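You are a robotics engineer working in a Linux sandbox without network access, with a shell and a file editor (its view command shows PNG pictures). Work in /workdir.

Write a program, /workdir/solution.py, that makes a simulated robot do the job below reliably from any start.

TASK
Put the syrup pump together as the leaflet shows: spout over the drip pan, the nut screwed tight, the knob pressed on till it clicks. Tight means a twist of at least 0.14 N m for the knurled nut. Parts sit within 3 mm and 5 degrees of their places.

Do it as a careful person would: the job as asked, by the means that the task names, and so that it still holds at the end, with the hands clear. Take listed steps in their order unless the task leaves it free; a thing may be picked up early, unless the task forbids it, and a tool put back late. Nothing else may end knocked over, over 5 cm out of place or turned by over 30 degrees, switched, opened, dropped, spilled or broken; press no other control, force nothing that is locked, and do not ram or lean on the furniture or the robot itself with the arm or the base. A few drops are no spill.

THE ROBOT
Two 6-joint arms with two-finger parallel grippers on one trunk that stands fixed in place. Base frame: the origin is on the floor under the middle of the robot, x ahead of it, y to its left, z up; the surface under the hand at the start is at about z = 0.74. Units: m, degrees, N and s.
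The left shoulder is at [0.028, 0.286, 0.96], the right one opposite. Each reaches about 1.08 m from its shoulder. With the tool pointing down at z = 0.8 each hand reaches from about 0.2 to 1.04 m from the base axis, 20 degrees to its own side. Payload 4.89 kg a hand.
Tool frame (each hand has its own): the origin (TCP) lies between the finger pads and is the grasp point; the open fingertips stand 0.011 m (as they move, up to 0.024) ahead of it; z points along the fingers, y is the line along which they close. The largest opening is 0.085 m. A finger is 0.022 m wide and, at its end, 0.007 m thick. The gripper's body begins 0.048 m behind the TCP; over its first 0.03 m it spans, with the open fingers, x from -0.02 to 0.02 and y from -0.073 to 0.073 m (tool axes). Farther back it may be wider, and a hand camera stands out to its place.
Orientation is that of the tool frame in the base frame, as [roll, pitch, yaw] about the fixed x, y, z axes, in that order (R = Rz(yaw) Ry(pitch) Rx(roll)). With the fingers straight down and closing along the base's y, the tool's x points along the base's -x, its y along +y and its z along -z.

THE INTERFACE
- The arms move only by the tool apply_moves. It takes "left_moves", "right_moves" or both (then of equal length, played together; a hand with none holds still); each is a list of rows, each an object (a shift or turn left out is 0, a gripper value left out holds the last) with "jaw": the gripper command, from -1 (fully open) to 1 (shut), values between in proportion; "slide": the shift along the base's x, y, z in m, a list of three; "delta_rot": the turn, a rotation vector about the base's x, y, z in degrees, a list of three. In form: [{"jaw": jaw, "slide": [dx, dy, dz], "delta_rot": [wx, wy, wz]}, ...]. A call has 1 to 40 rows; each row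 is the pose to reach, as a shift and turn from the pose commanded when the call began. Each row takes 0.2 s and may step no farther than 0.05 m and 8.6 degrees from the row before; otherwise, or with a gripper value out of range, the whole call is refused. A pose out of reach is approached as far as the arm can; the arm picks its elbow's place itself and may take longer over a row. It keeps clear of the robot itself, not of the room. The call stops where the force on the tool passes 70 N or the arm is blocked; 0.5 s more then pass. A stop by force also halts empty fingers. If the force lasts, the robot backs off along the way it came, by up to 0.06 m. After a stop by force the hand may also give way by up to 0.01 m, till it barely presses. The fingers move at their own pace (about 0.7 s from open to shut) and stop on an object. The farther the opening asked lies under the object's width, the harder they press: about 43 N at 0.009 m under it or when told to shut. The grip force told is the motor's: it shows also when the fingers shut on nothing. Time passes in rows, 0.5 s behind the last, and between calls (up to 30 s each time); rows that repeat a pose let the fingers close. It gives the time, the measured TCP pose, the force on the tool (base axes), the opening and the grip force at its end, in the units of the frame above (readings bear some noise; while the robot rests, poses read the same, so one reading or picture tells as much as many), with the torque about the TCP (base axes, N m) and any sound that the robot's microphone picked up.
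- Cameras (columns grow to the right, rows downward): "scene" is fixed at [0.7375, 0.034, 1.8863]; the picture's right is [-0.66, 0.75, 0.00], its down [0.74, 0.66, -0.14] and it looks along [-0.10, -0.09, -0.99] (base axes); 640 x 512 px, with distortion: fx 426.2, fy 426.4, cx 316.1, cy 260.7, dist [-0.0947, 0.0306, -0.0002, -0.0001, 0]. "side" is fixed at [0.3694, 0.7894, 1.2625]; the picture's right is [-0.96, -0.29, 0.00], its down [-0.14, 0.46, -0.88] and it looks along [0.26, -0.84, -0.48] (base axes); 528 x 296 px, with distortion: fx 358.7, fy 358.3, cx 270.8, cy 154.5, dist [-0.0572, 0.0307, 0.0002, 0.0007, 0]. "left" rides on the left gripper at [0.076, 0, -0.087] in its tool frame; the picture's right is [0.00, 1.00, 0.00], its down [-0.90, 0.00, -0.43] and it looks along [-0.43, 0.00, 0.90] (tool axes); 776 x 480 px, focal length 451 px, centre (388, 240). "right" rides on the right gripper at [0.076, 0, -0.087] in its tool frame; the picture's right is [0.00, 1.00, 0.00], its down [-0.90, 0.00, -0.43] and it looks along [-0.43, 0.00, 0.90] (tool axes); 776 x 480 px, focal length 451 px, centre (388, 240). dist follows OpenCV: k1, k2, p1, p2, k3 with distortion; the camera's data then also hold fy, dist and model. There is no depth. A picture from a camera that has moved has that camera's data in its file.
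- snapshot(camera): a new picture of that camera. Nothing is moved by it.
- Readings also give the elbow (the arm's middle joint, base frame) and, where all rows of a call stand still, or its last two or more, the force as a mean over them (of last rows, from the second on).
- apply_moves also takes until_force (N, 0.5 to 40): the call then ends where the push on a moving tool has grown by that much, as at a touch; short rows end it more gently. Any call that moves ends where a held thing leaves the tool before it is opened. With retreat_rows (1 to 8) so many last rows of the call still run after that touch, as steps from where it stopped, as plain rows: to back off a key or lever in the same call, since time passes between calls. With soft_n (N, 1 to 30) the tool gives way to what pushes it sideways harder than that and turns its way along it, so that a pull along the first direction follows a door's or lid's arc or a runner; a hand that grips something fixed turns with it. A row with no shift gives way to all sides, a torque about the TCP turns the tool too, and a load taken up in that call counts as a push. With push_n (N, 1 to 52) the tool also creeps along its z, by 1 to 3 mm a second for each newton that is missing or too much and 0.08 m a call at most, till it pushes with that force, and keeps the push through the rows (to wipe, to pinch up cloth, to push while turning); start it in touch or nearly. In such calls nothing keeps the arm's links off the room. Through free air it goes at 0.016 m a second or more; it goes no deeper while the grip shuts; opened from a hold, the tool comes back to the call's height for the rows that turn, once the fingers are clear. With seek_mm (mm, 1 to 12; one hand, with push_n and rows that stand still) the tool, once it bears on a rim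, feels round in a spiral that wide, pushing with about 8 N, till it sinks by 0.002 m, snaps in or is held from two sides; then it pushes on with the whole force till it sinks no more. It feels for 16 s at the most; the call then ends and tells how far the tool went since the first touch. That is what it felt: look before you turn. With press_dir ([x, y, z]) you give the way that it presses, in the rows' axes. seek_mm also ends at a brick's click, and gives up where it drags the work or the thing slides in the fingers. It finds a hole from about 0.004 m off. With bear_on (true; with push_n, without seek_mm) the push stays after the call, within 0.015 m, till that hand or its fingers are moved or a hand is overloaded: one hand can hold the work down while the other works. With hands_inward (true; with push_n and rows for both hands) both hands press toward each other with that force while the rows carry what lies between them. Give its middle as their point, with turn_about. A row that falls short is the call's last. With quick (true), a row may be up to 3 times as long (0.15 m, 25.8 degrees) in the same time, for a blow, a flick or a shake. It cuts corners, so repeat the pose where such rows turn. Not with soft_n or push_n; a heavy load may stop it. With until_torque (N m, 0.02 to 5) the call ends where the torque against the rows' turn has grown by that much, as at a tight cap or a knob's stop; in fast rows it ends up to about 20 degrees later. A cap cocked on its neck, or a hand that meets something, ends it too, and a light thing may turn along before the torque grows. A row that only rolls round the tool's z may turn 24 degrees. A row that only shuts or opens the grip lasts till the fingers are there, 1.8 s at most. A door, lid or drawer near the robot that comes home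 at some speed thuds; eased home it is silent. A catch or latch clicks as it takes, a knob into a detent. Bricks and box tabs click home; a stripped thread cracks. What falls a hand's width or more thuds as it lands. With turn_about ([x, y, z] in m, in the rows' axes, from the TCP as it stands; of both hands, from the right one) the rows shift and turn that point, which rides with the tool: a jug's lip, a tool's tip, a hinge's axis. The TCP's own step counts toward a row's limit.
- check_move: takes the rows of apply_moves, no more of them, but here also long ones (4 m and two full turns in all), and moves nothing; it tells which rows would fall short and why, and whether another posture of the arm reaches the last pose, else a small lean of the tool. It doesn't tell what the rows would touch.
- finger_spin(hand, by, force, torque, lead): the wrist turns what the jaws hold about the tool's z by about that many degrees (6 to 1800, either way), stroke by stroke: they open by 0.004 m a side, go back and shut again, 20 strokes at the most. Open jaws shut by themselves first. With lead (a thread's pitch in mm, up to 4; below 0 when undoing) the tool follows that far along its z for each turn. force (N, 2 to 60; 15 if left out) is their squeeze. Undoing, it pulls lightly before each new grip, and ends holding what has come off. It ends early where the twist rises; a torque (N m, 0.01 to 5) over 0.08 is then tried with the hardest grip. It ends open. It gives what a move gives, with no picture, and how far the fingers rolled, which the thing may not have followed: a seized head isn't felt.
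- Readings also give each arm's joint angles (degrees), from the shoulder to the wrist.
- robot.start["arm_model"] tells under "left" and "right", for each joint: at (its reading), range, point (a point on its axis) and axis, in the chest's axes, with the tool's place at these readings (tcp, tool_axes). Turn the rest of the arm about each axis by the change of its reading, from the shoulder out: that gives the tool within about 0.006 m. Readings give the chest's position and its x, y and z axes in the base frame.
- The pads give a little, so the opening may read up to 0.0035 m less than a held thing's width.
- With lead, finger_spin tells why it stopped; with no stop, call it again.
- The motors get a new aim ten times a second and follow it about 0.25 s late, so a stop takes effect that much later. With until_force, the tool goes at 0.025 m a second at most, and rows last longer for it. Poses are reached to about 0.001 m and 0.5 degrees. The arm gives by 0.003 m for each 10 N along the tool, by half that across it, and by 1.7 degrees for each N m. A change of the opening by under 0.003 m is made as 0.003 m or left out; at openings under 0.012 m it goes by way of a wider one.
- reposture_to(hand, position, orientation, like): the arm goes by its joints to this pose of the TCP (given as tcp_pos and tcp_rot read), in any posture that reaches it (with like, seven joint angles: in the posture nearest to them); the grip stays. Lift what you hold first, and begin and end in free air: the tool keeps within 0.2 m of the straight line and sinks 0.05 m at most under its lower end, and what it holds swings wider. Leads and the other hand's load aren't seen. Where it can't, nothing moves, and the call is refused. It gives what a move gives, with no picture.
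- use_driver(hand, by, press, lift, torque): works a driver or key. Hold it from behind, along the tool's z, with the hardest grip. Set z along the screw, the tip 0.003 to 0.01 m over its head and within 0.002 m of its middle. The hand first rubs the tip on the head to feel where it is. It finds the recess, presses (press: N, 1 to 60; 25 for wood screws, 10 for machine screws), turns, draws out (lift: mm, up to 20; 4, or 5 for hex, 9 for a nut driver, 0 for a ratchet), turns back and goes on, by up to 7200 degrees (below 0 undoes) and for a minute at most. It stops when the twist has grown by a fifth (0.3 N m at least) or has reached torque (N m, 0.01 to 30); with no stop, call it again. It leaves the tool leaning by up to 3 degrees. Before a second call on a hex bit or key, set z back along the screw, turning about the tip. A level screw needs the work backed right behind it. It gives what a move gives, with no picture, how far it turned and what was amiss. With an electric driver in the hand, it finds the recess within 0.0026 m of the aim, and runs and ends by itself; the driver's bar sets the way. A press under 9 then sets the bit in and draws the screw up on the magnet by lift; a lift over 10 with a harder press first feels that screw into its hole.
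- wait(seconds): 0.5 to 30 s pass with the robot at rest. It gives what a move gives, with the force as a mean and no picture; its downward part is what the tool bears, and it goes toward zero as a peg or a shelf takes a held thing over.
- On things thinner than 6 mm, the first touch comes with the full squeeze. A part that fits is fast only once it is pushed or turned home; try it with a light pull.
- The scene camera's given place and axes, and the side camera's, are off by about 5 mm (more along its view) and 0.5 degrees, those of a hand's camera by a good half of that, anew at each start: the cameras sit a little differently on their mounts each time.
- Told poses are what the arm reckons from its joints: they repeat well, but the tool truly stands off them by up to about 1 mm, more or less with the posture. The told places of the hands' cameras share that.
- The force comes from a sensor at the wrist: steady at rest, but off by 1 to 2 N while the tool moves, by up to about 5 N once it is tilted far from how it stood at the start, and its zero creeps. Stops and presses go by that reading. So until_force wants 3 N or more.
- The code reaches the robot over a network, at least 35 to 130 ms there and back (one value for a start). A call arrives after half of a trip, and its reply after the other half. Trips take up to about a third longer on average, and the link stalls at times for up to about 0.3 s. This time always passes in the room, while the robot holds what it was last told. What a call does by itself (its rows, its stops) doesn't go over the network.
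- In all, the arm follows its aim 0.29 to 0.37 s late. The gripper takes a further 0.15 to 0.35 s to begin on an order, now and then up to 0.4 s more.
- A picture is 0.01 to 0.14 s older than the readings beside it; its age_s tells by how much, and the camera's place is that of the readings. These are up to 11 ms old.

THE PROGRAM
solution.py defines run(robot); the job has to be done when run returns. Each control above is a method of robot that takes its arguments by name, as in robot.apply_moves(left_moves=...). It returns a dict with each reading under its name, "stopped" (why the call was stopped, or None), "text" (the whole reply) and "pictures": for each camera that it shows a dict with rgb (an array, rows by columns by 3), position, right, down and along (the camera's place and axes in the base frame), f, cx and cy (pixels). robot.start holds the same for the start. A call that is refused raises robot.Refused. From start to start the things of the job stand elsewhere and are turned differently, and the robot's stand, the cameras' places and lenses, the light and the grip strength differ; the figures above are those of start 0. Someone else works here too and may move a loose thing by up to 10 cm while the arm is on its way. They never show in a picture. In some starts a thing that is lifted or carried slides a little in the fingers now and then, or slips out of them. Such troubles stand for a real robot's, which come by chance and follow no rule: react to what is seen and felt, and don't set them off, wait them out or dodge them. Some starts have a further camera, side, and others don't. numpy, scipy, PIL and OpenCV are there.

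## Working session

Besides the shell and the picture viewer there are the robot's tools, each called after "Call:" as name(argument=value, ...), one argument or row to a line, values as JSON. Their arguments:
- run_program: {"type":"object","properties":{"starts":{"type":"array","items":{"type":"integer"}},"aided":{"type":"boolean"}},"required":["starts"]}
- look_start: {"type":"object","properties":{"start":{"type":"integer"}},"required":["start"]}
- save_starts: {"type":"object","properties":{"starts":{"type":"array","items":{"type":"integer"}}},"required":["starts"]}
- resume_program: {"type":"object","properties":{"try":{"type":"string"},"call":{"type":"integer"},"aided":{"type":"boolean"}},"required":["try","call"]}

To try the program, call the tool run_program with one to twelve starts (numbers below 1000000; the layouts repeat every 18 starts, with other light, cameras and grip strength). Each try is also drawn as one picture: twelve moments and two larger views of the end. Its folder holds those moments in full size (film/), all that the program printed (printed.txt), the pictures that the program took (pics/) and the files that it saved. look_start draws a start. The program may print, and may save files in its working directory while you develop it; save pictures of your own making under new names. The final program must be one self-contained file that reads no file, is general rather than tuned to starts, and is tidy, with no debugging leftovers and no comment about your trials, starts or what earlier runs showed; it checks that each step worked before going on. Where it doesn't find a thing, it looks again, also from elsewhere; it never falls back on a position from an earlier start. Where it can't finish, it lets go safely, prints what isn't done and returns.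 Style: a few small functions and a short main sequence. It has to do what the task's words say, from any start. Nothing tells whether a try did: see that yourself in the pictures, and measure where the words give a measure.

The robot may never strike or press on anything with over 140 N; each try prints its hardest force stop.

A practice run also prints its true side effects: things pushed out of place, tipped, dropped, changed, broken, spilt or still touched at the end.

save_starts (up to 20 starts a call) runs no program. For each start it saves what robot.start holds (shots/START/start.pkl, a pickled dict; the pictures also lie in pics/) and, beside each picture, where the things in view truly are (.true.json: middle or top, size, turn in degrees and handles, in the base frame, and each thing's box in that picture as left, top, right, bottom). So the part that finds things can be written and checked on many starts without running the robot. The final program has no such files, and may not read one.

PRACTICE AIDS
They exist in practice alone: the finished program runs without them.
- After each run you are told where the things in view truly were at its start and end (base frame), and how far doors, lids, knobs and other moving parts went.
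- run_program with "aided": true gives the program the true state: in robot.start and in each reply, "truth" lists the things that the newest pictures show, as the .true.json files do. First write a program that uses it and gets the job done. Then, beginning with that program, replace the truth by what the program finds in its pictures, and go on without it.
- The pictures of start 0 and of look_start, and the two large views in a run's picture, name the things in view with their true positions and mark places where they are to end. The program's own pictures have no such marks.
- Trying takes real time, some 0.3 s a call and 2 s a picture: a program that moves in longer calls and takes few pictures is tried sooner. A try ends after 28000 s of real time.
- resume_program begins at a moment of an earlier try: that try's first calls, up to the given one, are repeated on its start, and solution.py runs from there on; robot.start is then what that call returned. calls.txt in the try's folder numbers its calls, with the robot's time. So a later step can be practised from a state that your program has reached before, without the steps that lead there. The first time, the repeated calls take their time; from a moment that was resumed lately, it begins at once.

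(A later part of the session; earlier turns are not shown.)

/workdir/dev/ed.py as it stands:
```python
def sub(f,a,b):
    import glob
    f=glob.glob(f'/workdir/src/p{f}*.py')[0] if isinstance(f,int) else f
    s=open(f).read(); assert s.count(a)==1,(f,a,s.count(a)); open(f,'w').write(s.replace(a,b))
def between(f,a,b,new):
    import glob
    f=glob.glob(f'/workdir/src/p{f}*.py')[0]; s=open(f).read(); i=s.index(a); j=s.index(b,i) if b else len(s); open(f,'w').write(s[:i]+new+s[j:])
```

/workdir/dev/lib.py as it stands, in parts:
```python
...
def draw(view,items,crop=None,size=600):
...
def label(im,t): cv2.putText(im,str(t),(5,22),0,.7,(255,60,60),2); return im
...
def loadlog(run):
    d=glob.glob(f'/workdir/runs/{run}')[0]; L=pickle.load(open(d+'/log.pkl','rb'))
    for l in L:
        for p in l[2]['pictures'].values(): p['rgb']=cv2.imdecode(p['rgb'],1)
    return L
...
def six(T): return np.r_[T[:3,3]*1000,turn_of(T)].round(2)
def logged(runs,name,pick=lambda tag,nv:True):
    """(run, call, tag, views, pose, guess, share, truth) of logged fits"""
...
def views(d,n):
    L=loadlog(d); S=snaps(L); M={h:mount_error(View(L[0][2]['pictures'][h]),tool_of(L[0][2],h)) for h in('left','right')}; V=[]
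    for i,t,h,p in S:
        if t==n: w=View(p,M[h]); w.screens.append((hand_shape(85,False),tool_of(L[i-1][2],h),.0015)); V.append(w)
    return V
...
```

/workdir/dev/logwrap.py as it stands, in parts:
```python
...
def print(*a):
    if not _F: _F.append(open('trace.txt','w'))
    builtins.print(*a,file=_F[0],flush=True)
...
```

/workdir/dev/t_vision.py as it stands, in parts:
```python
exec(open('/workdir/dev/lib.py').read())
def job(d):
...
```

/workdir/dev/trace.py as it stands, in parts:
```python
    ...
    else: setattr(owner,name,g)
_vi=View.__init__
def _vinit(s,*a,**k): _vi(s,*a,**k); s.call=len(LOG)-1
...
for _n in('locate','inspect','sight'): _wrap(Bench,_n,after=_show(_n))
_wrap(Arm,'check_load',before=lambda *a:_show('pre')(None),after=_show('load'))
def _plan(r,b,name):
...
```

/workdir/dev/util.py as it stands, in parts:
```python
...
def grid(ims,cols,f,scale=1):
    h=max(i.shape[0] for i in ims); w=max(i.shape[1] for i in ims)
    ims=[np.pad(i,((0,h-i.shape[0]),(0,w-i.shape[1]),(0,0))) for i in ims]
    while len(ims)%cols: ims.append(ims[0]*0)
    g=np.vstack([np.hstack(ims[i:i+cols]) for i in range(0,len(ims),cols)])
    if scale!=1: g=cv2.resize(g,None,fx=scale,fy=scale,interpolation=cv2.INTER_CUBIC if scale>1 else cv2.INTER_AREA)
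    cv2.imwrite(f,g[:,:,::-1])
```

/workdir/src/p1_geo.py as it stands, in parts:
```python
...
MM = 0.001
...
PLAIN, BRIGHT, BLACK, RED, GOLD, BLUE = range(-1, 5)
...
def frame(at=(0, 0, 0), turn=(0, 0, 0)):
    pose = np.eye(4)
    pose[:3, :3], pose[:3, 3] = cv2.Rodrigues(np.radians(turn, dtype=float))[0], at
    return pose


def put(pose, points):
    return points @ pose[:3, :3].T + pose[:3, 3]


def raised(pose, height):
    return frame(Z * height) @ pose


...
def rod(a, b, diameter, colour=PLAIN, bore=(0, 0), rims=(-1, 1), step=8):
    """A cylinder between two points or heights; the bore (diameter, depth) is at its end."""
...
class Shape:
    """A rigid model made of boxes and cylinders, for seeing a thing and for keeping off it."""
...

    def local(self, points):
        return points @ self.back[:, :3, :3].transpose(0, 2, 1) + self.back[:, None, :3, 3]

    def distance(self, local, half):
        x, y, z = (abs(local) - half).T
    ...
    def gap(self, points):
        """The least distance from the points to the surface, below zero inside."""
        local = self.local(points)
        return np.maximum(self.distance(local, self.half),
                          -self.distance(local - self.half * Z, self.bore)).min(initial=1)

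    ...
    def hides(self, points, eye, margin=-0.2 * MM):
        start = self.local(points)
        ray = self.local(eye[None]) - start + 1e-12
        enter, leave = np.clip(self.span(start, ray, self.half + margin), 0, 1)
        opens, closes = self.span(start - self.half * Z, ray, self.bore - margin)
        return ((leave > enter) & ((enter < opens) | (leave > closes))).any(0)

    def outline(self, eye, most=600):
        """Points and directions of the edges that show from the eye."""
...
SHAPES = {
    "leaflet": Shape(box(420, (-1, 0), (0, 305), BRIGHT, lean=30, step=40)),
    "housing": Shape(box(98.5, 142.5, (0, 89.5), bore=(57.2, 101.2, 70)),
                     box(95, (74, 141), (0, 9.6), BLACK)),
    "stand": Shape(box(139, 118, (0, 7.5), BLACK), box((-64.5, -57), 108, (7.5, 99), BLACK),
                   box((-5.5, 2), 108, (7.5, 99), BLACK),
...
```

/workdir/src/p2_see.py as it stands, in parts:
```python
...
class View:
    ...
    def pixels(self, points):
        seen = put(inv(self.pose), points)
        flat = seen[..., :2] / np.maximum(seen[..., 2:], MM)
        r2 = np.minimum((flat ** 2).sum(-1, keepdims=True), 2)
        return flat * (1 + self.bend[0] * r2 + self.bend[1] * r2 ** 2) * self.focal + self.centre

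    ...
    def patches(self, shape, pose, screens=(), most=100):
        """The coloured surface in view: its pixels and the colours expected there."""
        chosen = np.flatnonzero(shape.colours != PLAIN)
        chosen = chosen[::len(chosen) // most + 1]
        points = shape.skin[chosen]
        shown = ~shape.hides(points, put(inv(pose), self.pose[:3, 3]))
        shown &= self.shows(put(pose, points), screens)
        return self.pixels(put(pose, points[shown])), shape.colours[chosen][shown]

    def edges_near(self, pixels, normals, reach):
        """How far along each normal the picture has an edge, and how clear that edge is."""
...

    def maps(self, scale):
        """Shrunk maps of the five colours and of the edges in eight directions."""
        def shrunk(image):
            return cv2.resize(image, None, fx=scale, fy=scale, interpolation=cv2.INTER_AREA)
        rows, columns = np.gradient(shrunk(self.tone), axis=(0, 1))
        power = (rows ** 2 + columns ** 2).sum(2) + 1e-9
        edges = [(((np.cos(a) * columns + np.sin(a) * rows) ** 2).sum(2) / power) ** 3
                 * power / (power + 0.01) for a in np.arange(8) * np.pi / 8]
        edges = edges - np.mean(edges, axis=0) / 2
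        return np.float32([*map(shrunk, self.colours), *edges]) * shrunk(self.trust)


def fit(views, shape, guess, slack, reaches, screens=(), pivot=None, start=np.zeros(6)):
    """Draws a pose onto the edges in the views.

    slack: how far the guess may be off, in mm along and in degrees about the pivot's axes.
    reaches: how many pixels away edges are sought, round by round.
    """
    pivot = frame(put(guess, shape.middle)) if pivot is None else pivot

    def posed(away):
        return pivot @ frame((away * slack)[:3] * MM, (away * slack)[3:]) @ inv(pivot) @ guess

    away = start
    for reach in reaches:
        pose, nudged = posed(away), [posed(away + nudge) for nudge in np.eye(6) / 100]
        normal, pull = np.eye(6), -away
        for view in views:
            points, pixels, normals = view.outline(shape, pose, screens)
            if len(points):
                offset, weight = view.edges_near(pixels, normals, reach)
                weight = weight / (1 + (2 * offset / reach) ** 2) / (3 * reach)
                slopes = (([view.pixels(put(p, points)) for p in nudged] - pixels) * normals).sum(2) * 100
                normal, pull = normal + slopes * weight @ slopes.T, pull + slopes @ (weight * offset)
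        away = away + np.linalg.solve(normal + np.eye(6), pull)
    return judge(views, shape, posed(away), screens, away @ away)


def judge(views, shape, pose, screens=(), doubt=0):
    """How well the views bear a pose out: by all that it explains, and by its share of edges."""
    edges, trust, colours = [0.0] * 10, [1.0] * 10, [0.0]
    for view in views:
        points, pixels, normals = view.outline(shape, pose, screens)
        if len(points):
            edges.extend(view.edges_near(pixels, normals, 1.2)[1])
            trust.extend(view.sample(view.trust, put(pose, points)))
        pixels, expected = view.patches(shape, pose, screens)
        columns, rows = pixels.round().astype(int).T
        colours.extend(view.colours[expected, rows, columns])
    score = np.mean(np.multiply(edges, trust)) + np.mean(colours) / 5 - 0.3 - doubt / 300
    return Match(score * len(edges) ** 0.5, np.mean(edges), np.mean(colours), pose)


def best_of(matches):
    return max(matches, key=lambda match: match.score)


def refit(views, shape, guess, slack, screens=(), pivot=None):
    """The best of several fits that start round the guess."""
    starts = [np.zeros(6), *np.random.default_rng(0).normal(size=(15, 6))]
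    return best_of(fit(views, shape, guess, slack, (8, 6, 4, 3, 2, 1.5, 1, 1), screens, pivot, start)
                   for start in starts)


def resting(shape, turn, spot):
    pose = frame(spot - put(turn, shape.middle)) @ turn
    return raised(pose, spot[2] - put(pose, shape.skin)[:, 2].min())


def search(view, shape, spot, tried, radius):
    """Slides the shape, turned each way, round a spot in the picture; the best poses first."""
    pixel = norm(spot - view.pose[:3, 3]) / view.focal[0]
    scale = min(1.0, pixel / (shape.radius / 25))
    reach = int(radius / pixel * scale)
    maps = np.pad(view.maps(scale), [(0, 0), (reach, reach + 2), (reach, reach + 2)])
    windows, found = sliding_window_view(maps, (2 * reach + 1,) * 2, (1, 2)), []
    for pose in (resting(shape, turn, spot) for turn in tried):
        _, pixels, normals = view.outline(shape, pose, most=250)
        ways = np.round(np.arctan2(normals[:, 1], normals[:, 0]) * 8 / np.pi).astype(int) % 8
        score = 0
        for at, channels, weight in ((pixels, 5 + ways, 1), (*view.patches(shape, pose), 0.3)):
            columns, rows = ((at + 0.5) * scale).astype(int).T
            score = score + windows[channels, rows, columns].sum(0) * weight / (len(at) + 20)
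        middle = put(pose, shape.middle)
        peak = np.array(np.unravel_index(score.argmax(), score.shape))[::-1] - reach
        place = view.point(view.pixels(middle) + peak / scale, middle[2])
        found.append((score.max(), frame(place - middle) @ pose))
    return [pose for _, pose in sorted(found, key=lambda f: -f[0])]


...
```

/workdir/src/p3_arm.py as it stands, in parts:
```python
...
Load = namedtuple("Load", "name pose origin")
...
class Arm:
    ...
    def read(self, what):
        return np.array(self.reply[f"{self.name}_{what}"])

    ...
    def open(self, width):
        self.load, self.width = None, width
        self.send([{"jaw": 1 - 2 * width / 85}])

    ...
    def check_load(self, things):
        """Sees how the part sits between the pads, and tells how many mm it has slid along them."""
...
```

View /workdir/pics/a.png

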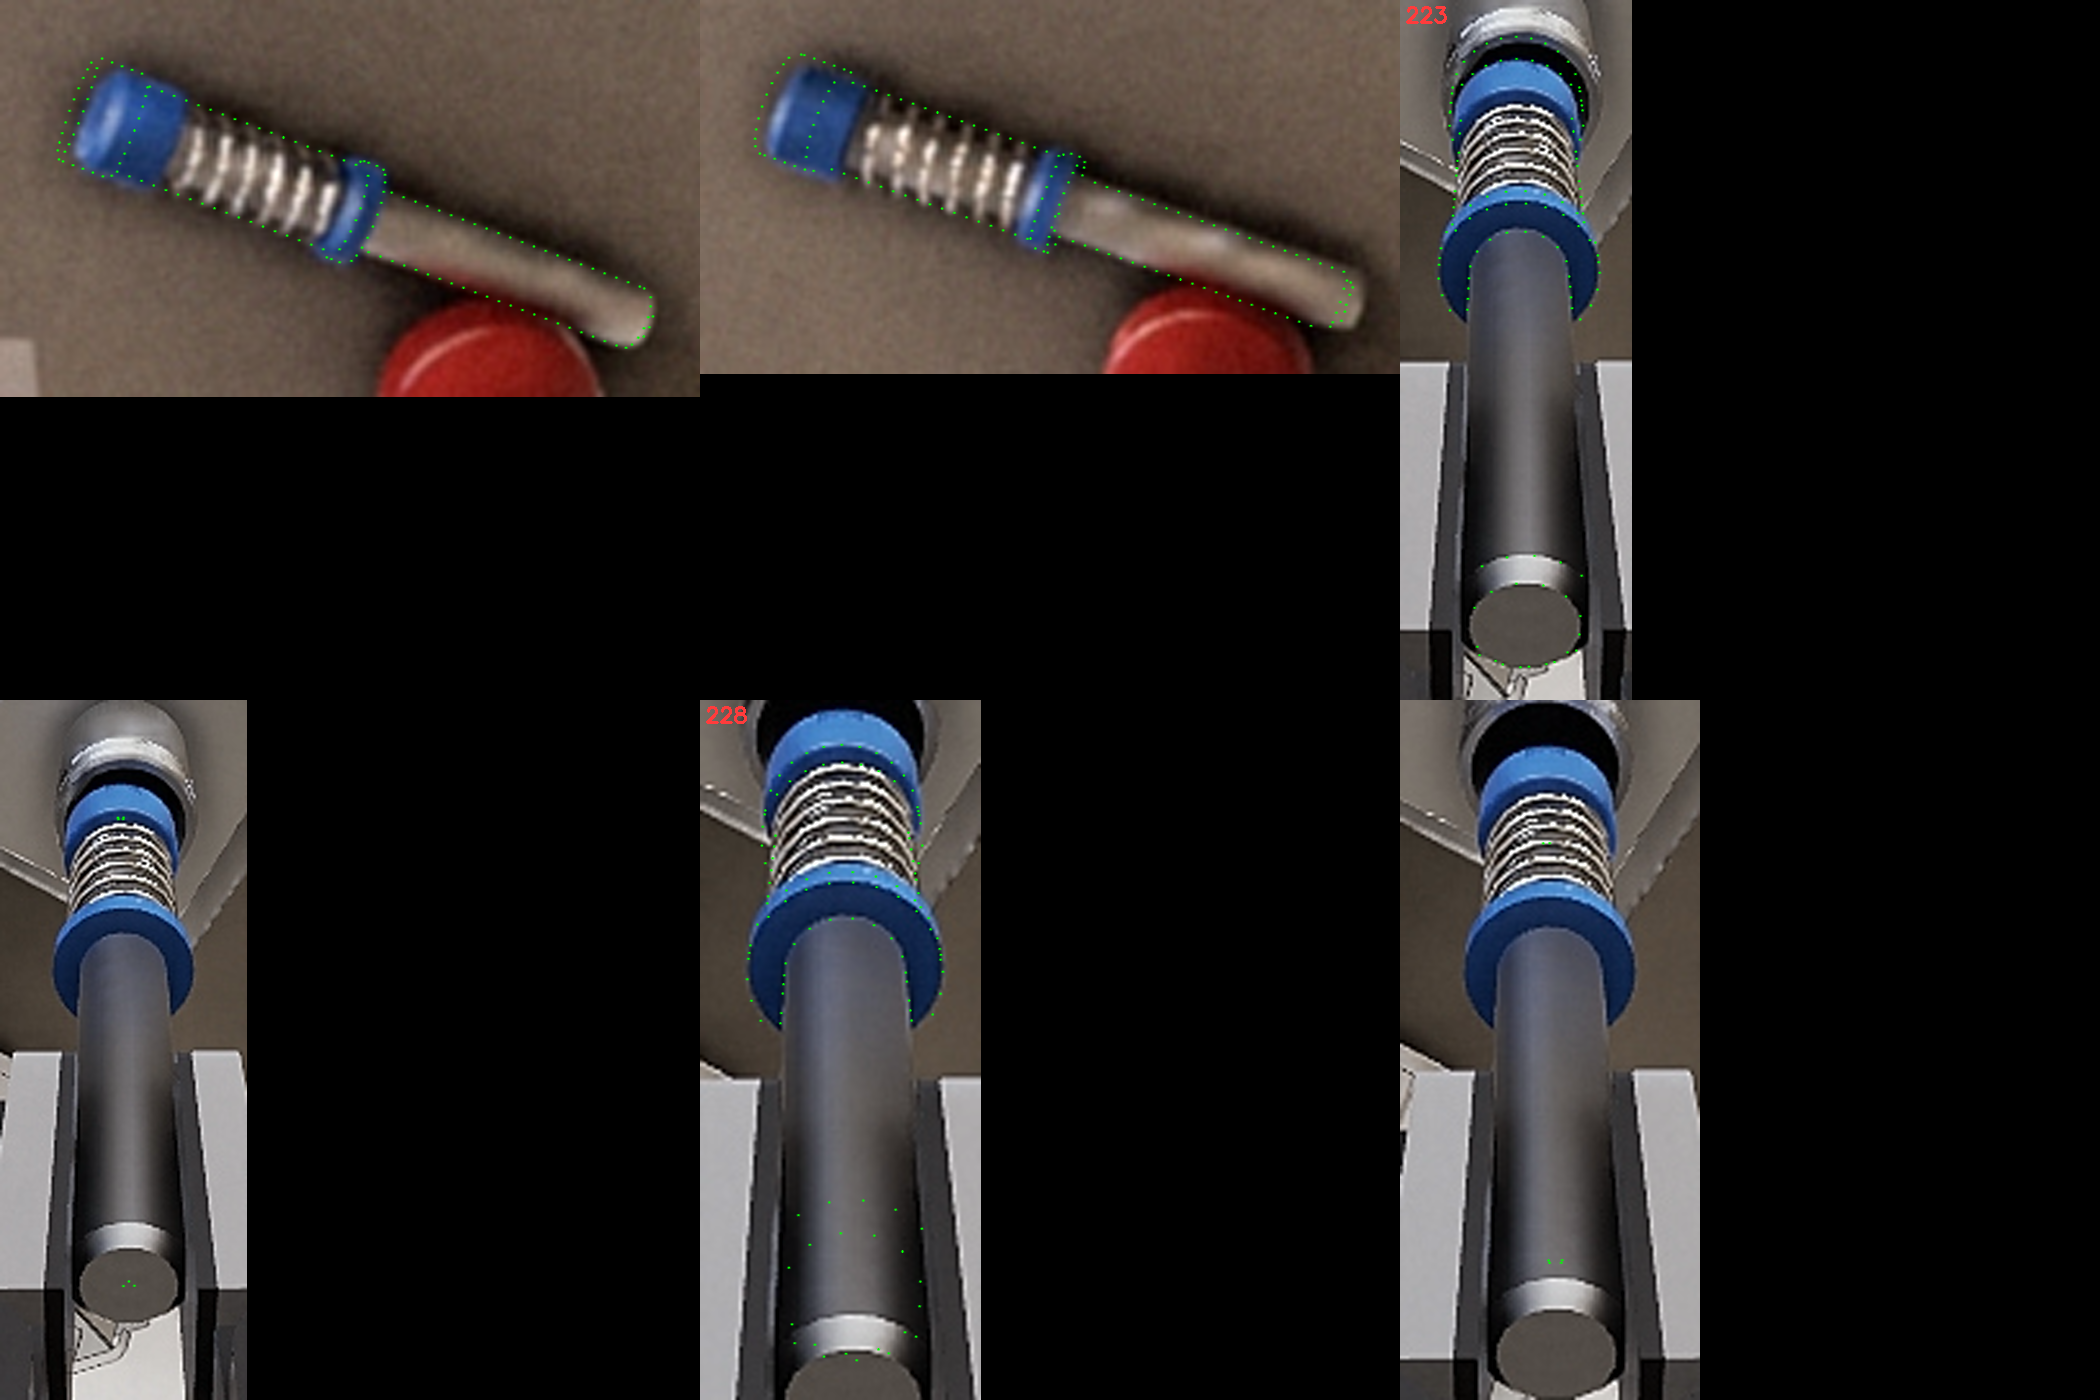

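```bash
cd /workdir && cat > /tmp/a.py <<'E'
exec(open('/workdir/dev/lib.py').read())
def mk(p): return Shape(rod(0,p[0],p[1],BLUE,rims=[-1]),rod(p[0],p[2],p[3],BLUE),rod(p[2],p[4],p[7],rims=()),rod(p[4],p[5],p[6],BLUE),rod(p[5],p[8],12),rod(p[8],115,p[9],rims=[1]))
D=[]
for run,c,tag,V,T,g,sh,tr in logged(['024*','017*'],'plunger'):
    if not tr or norm(put(T,Z*.0575)-tr['centre'])>.008: continue
    c0=np.array(tr['centre'])
    if tr['tilt']==0 and 'load' in tag and c0[2]>.96: D.append([V,frame(c0-Z*.0575),None])
    elif tr['tilt']==90 and len(V)==2 and sum(len(d[0])==2 for d in D)<4:
        R=frame(turn=Z*40.1)@frame(turn=Y*90); D.append([V,frame(c0)@R@frame(-Z*.0575),None])
print(len(D))
p=np.array([3,14,18,19.4,54.2,57.6,19.4,17,113.5,9.])
def sc(p):
    s=mk(p); w=[]
    for V,_,T in D:
        for v in V:
            pt,px,nr=v.outline(s,T); w.extend(v.edges_near(px,nr,1.5)[1])
    return np.mean(w)
def rf(i): V,T,_=D[i]; return refit(V,mk(p),T,(.7,.7,.7,.3,.3,.3) if len(V)==1 else (1.5,1.5,1,.3,.3,1)).pose
for it,st in enumerate((.6,.4,.3,.2)):
    with Pool(2) as P:
        for i,T in enumerate(P.map(rf,range(len(D)))): D[i][2]=T
    with Pool(2) as P:
        for k in range(10):
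            C=[p+np.eye(10)[k]*st*j for j in range(-2,3)]; p=C[np.argmax(P.map(sc,C))]
    print(p,sc(p),flush=True)
E_=np.array([six(inv(T0)@T) for V,T0,T in D if len(V)==1]); print(E_.mean(0),E_.std(0))
grid([draw(V[0],[(mk(p),T)],12,800) for V,_,T in [D[0],D[-1],D[-3],[d for d in D if len(d[0])==2][0]]],4,'pics/a.png')
E
OMP_NUM_THREADS=1 OPENBLAS_NUM_THREADS=1 python3 /tmp/a.py; cat dev/util.py
```

```text
6
[  2.4  14.6  17.4  19.4  54.2  56.4  19.4  17.  114.1   9. ] 0.7404166034002091
[  2.4  15.4  17.   19.4  54.2  55.6  19.4  17.  114.1   9. ] 0.7774884320556238
[  2.4  15.7  17.   19.1  54.2  55.   19.1  17.  113.8   9. ] 0.7904056741558484
[  2.2  15.7  17.   19.1  54.4  54.6  19.3  17.  113.8   8.8] 0.7942520002308986
[-0.115  0.435  0.02  -0.025  0.07   0.   ] [0.005 0.475 0.26  0.075 0.05  0.   ]
import pickle,cv2,numpy as np
def load(f):
    P=pickle.load(open(f,'rb'))
    for p in (P.values() if isinstance(P,dict) else P):
        if p['rgb'].ndim!=3: p['rgb']=cv2.imdecode(p['rgb'],1)
    return P
def grid(ims,cols,f,scale=1):
    h=max(i.shape[0] for i in ims); w=max(i.shape[1] for i in ims)
    ims=[np.pad(i,((0,h-i.shape[0]),(0,w-i.shape[1]),(0,0))) for i in ims]
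    while len(ims)%cols: ims.append(ims[0]*0)
    g=np.vstack([np.hstack(ims[i:i+cols]) for i in range(0,len(ims),cols)])
    if scale!=1: g=cv2.resize(g,None,fx=scale,fy=scale,interpolation=cv2.INTER_CUBIC if scale>1 else cv2.INTER_AREA)
    cv2.imwrite(f,g[:,:,::-1])
```

View /workdir/pics/a.png

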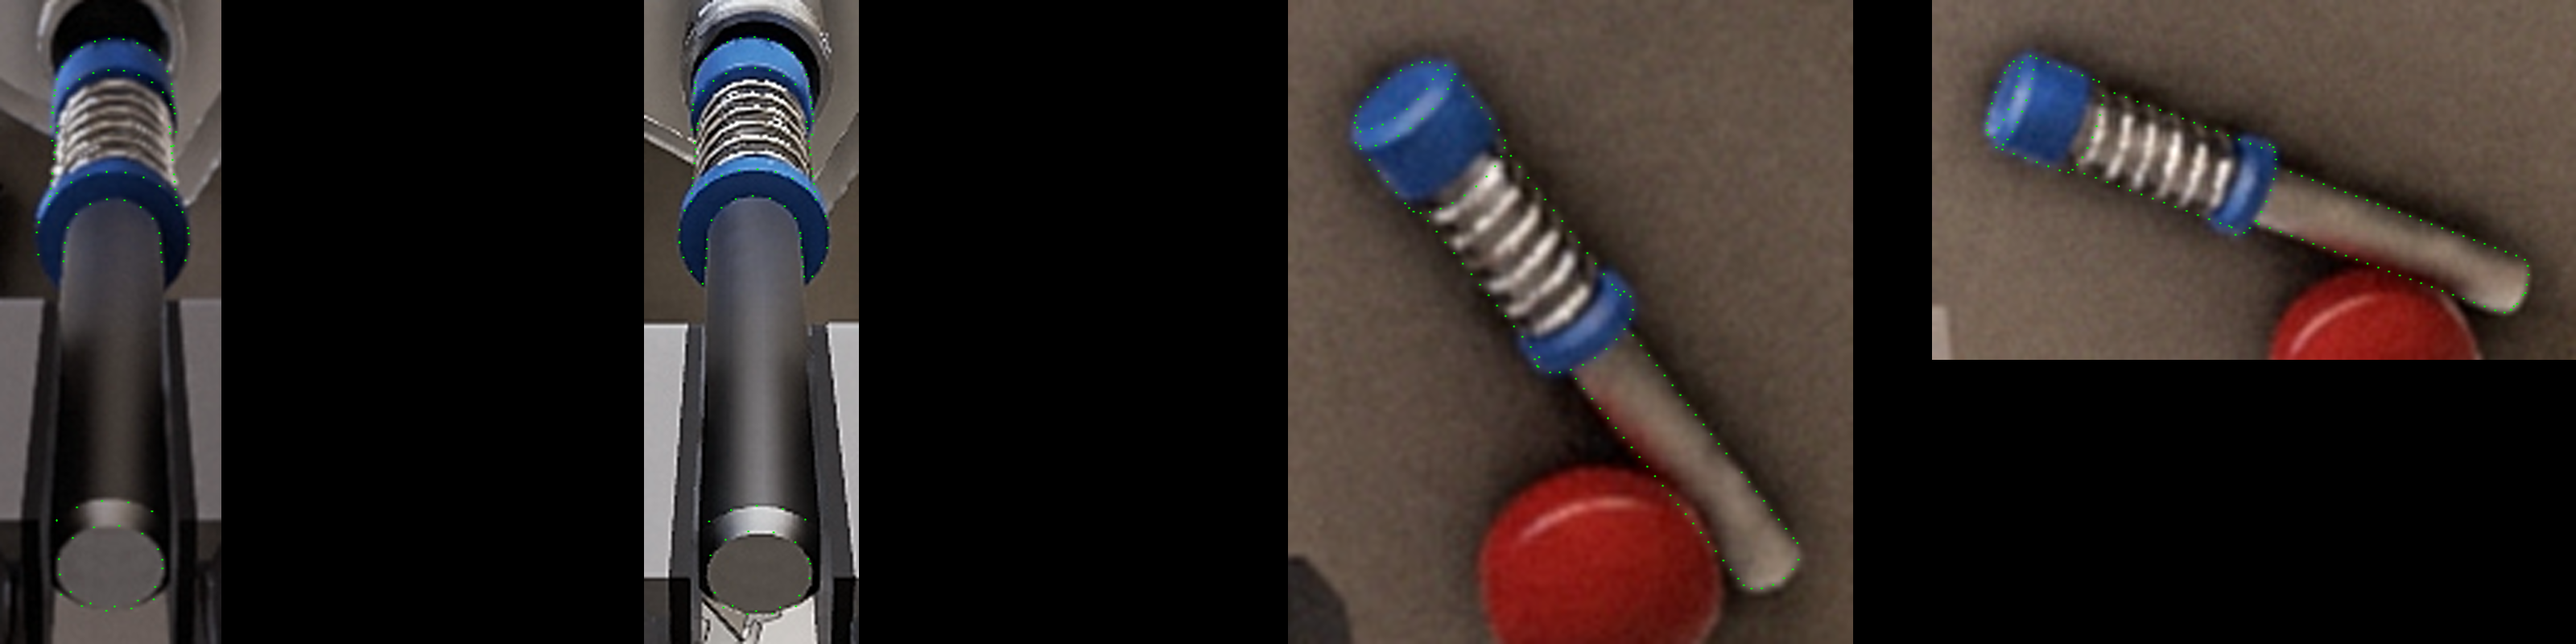

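```bash
cd /workdir && python3 - <<'E'
exec(open('/workdir/dev/ed.py').read())
between(1,'    "plunger": Shape','    "nut": Shape','''    "plunger": Shape(rod(0, 2.2, 15.6, BLUE, rims=()), rod(2.2, 17, 19.2, BLUE),
                     rod(17, 50, 17, rims=()), rod(50, 55, 19.3, BLUE),
                     rod(55, 113.7, 12), rod(113.7, 115, 8.9, rims=[1])),
''')
E
cat > dev/t_load.py <<'E'
"""in-hand fits against truth"""
exec(open('/workdir/dev/lib.py').read())
def job(a):
    name,r=a; o=[]
    for run,c,tag,V,T,g,sh,tr in logged([r],name,lambda tag,nv:'check_load' in tag):
        if not tr: continue
        v=V[0]; A=type('A',(Arm,),{'pose':v.tool,'look':lambda s:v,'__init__':lambda s:None})(); A.load=Load(name,inv(v.tool)@g,None)
        try: A.check_load({})
        except Mishap: o.append((run,c,np.ones(3)*99,99,0)); continue
        T=A.held; e=(put(T,SHAPES[name].middle)-tr['centre'])*1000
        o.append((run,c,v.tool[:3,:3].T@e,np.degrees(np.arccos(T[2,2]))-tr['tilt'],judge(V,SHAPES[name],T).share))
    return o
runs=[os.path.basename(d) for r in sys.argv[2:] for d in sorted(glob.glob('/workdir/runs/'+r))]
for name in sys.argv[1].split(','):
    R=sum(Pool(2).map(job,[(name,r) for r in runs]),[]); E=np.array([[*r[2],r[3],r[4]] for r in R])
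    print(name,len(R),'median',np.median(E,0),'sd',E.std(0),'min share',E[:,4].min().round(2))
    for r,e in zip(R,E):
        if abs(e-np.median(E,0))[:4].max()>1.8: print('   ',r[0],r[1],e.round(1))
E
OMP_NUM_THREADS=1 OPENBLAS_NUM_THREADS=1 python3 dev/t_load.py plunger,jar,body,nut,knob '024*' '017*'
```

```text
plunger 25 median [ 0.193 -0.123  0.597  0.001  0.694] sd [1.158 0.368 2.163 1.893 0.059] min share 0.62
    024_start37 162 [ 1.2 -0.2 -1.6 -0.4  0.7]
    024_start37 211 [-2.2 -0.2  4.6  0.3  0.7]
    024_start41 166 [-2.  -0.4  5.7 -2.1  0.6]
    024_start41 175 [-2.  -0.5  4.  -5.4  0.6]
    024_start41 182 [-2.   0.   4.  -5.5  0.7]
    024_start43 294 [-1.1 -0.3  2.9  0.1  0.6]
    024_start47 164 [ 1.7 -0.4 -2.2  0.1  0.7]
    024_start47 174 [ 0.8 -0.1 -1.4  0.   0.7]
    024_start47 181 [ 1.1 -0.9 -1.7 -0.1  0.7]
    024_start48 207 [-0.1 -0.6  4.8  0.   0.6]
    024_start51 233 [-0.7 -0.1  1.2 -6.2  0.7]
jar 27 median [ 0.123 -0.081  0.406  0.136  0.755] sd [0.439 0.623 2.227 0.361 0.078] min share 0.47
    024_start43 160 [ 0.8 -0.3 -7.6 -0.6  0.5]
    024_start43 167 [ 0.2 -0.1 -7.4 -1.   0.5]
body 25 median [ 0.701 -0.7    0.055 -0.061  0.612] sd [0.751 1.332 0.913 0.575 0.08 ] min share 0.38
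    024_start41 117 [ 1.9  1.4 -1.5  0.4  0.5]
    024_start47 98 [-0.   1.5  0.2 -0.7  0.7]
    024_start47 108 [-0.   1.2 -0.6 -0.8  0.7]
    024_start48 125 [ 1.4 -2.6  0.8 -0.2  0.7]
    017_start36 80 [-0.5  0.2  2.1 -0.1  0.6]
    017_start39 88 [ 1.   1.4 -0.6 -0.6  0.7]
    017_start39 105 [ 1.8  2.1 -1.1  0.3  0.6]
nut 17 median [-0.351 -0.295  0.243  0.178  0.726] sd [0.409 0.398 0.781 0.35  0.024] min share 0.69
    024_start48 259 [-0.7 -1.1  2.4  0.2  0.7]
knob 16 median [ 0.846 -0.114 -0.865  0.265  0.586] sd [0.8   0.377 0.736 0.983 0.016] min share 0.56
    024_start43 467 [ 0.6 -0.3 -1.6 -1.9  0.6]
    024_start48 359 [ 2.7 -0.6  0.1 -0.6  0.6]
    024_start51 542 [ 2.3 -0.2 -3.2  1.3  0.6]
```

```bash
cd /workdir && cat > /tmp/a.py <<'E'
exec(open('/workdir/dev/lib.py').read())
ims=[]
for name,r,cs in (('plunger','024_start41',(166,182)),('plunger','024_start37',(211,)),('plunger','024_start51',(233,)),('jar','024_start43',(160,))):
  for run,c,tag,V,T,g,sh,tr in logged([r],name,lambda tag,nv:'check_load' in tag):
    if c in cs:
        v=V[0]; A=type('A',(Arm,),{'pose':v.tool,'look':lambda s:v,'__init__':lambda s:None})(); A.load=Load(name,inv(v.tool)@g,None); A.check_load({}); T=A.held
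        print(run,c,judge(V,SHAPES[name],T)[:3],tr['tilt'])
        if name=='plunger':
          for t in (-tr['tilt'],tr['tilt']):
            G=frame(tr['centre'],v.tool[:3,1]*t)@frame(-Z*.0575); m=refit(V,SHAPES[name],G,(.5,.5,.5,.4,.4,.4)); print('    ',t,m[:3])
        ims.append(label(draw(v,[(SHAPES[name],T)],12,800 if name=='plunger' else 400),c))
grid(ims,5,'pics/a.png')
E
python3 /tmp/a.py
```

```text
024_start41 166 (np.float64(5.102663819006012), np.float64(0.6297137579568756), np.float64(0.6425949010998011)) 9
     -9 (np.float64(2.7856552068476215), np.float64(0.4473171337803902), np.float64(0.5079018674217738))
     9 (np.float64(0.8963298588082779), np.float64(0.3292806925608848), np.float64(0.2343990673710193))
024_start41 182 (np.float64(4.653802974996509), np.float64(0.6502117995490859), np.float64(0.49844157663376437)) 6
     -6 (np.float64(4.178639972523659), np.float64(0.6132209065021129), np.float64(0.3411250446851437))
     6 (np.float64(5.856263369879318), np.float64(0.6887899736344717), np.float64(0.7605796400457621))
024_start37 211 (np.float64(5.927784815380606), np.float64(0.662988247322526), np.float64(0.7172829385461479)) 3
     -3 (np.float64(5.380143313576471), np.float64(0.6149072001620549), np.float64(0.7055973293525832))
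     3 (np.float64(7.887313228978934), np.float64(0.7926881438912862), np.float64(0.8661368867116315))
024_start51 233 (np.float64(5.4545390501985125), np.float64(0.6863759696676661), np.float64(0.5172804854810238)) 7
     -7 (np.float64(3.8879248132574946), np.float64(0.5656622349062292), np.float64(0.3849533914277951))
     7 (np.float64(7.479280494331164), np.float64(0.7897690015267684), np.float64(0.8554303044902867))
024_start43 160 (np.float64(4.964665558172545), np.float64(0.47050332889609825), np.float64(0.8210717737674713)) 1
```

View /workdir/pics/a.png

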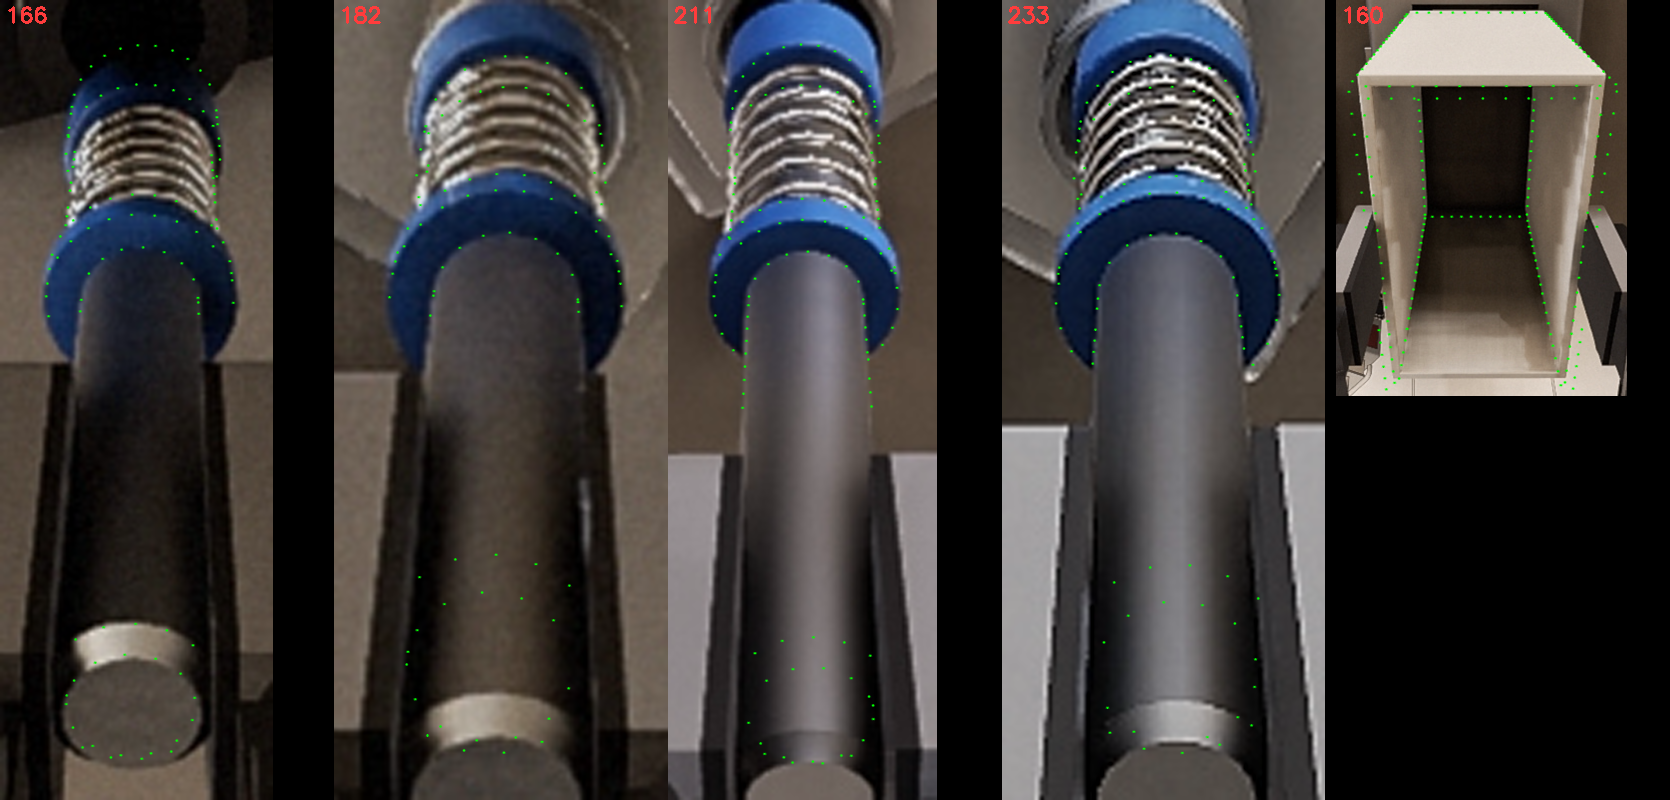

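```bash
cd /workdir && python3 - <<'E'
exec(open('/workdir/dev/ed.py').read())
sub(1,'''    return points @ pose[:3, :3].T + pose[:3, 3]
''','''    return points @ pose[:3, :3].T + pose[:3, 3]


def put_each(poses, points):
    return points @ poses[:, :3, :3].transpose(0, 2, 1) + poses[:, None, :3, 3]
''')
sub(1,'''    def local(self, points):
        return points @ self.back[:, :3, :3].transpose(0, 2, 1) + self.back[:, None, :3, 3]

''','')
sub(1,'local = self.local(points)','local = put_each(self.back, points)')
sub(1,'start = self.local(points)','start = put_each(self.back, points)')
sub(1,'self.local(eye[None])','put_each(self.back, eye[None])')
sub(2,'''its pixels and the colours''','''its model points and the colours''')
sub(2,'''        return self.pixels(put(pose, points[shown])), shape.colours[chosen][shown]
''','''        return points[shown], shape.colours[chosen][shown]

    def marks(self, shape, pose, screens=()):
        """All that should show of a shape: model points, the map for each, and their weights."""
        edges, _, normals = self.outline(shape, pose, screens, most=250)
        ways = np.round(np.arctan2(normals[:, 1], normals[:, 0]) * 8 / np.pi).astype(int) % 8
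        patches, colours = self.patches(shape, pose, screens)
        counts = np.array([len(edges), len(patches)])
        return np.r_[edges, patches], np.r_[5 + ways, colours], np.repeat((1, 0.3) / (counts + 20), counts)
''')
sub(2,'''    def maps(self, scale):
        """Shrunk maps of the five colours and of the edges in eight directions."""
        def shrunk''','''    def maps(self, shape, spot):
        """A scale that suits a shape, and so shrunk, maps of five colours and eight edge directions."""
        scale = min(1.0, norm(spot - self.pose[:3, 3]) / self.focal[0] / (shape.radius / 25))

        def shrunk''')
sub(2,'return np.float32([*map(shrunk','return scale, np.float32([*map(shrunk')
between(2,'def fit(views','    away = start','''def displaced(guess, pivot, away):
    return pivot @ frame(away[:3] * MM, away[3:]) @ inv(pivot) @ guess


def fit(views, shape, guess, slack, reaches, screens=(), pivot=None, start=np.zeros(6)):
    """Draws a pose onto the edges in the views.

    slack: how far the guess may be off, in mm along and in degrees about the pivot's axes.
    reaches: how many pixels away edges are sought, round by round.
    """
    pivot = frame(put(guess, shape.middle)) if pivot is None else pivot

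    def posed(away):
        return displaced(guess, pivot, away * slack)

''')
sub(2,'''        pixels, expected = view.patches(shape, pose, screens)
        columns, rows = pixels.round().astype(int).T
''','''        points, expected = view.patches(shape, pose, screens)
        columns, rows = view.pixels(put(pose, points)).round().astype(int).T
''')
between(2,'def refit','def resting','''def refit(views, shape, guess, slack, screens=(), pivot=None):
    """The best of the fits that start at the guess and at the likeliest poses round it."""
    pivot = frame(put(guess, shape.middle)) if pivot is None else pivot
    starts, scores = np.random.default_rng(0).normal(size=(2000, 6)), np.zeros(2000)
    poses = np.array([displaced(guess, pivot, start * slack) for start in starts])
    for view in views:
        scale, maps = view.maps(shape, pivot[:3, 3])
        points, channels, weights = view.marks(shape, guess, screens)
        cells = ((view.pixels(put_each(poses, points)) + 0.5) * scale).astype(int)
        columns, rows = cells.clip(0, np.subtract(maps.shape[:0:-1], 1)).T
        scores += weights @ maps[channels[:, None], rows, columns]
    return best_of(fit(views, shape, guess, slack, (8, 6, 4, 3, 2, 1.5, 1, 1), screens, pivot, start)
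                   for start in [np.zeros(6), *starts[scores.argsort()[-12:]]])


''')
between(2,'    pixel = norm(spot - view','        middle = put(pose, shape.middle)','''    scale, maps = view.maps(shape, spot)
    reach = int(radius / norm(spot - view.pose[:3, 3]) * view.focal[0] * scale)
    maps = np.pad(maps, [(0, 0), (reach, reach + 2), (reach, reach + 2)])
    windows, found = sliding_window_view(maps, (2 * reach + 1,) * 2, (1, 2)), []
    for pose in (resting(shape, turn, spot) for turn in tried):
        points, channels, weights = view.marks(shape, pose)
        columns, rows = ((view.pixels(put(pose, points)) + 0.5) * scale).astype(int).T
        score = np.tensordot(np.float32(weights), windows[channels, rows, columns], 1)
''')
E
export OMP_NUM_THREADS=1 OPENBLAS_NUM_THREADS=1; time python3 dev/t_load.py plunger,jar,body,nut,knob '024*' '017*'
```

```text
plunger 25 median [ 0.286 -0.156 -0.075  0.076  0.752] sd [0.921 0.37  1.621 0.335 0.056] min share 0.57
    024_start41 166 [-2.4 -0.5  6.8 -0.6  0.6]
    024_start47 164 [ 1.6 -0.4 -2.2  0.1  0.7]
jar 27 median [ 0.123 -0.091  0.532  0.13   0.764] sd [0.438 0.624 0.773 0.322 0.02 ] min share 0.71
body 25 median [ 0.585 -0.76   0.103  0.212  0.611] sd [0.599 1.282 0.948 0.801 0.074] min share 0.45
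    024_start41 117 [ 1.9  1.4 -1.5  0.4  0.5]
    024_start47 98 [-0.1  1.4  0.6 -0.8  0.7]
    024_start47 108 [-0.   1.1 -0.5 -0.7  0.7]
    024_start48 125 [ 1.5 -2.4  2.5 -2.2  0.7]
    017_start39 88 [ 0.9  1.4 -0.6 -0.5  0.7]
    017_start39 105 [-0.   1.8  0.2  1.4  0.5]
nut 17 median [-0.358 -0.3    0.239  0.193  0.727] sd [0.411 0.399 0.775 0.348 0.025] min share 0.69
    024_start48 259 [-0.7 -1.1  2.3  0.2  0.7]
knob 16 median [ 0.926 -0.139 -0.867  0.173  0.589] sd [0.717 0.376 0.601 0.968 0.019] min share 0.56
    024_start43 467 [ 0.6 -0.3 -1.6 -2.   0.6]
real	0m42.391s
user	1m14.511s
sys	0m0.880s
```

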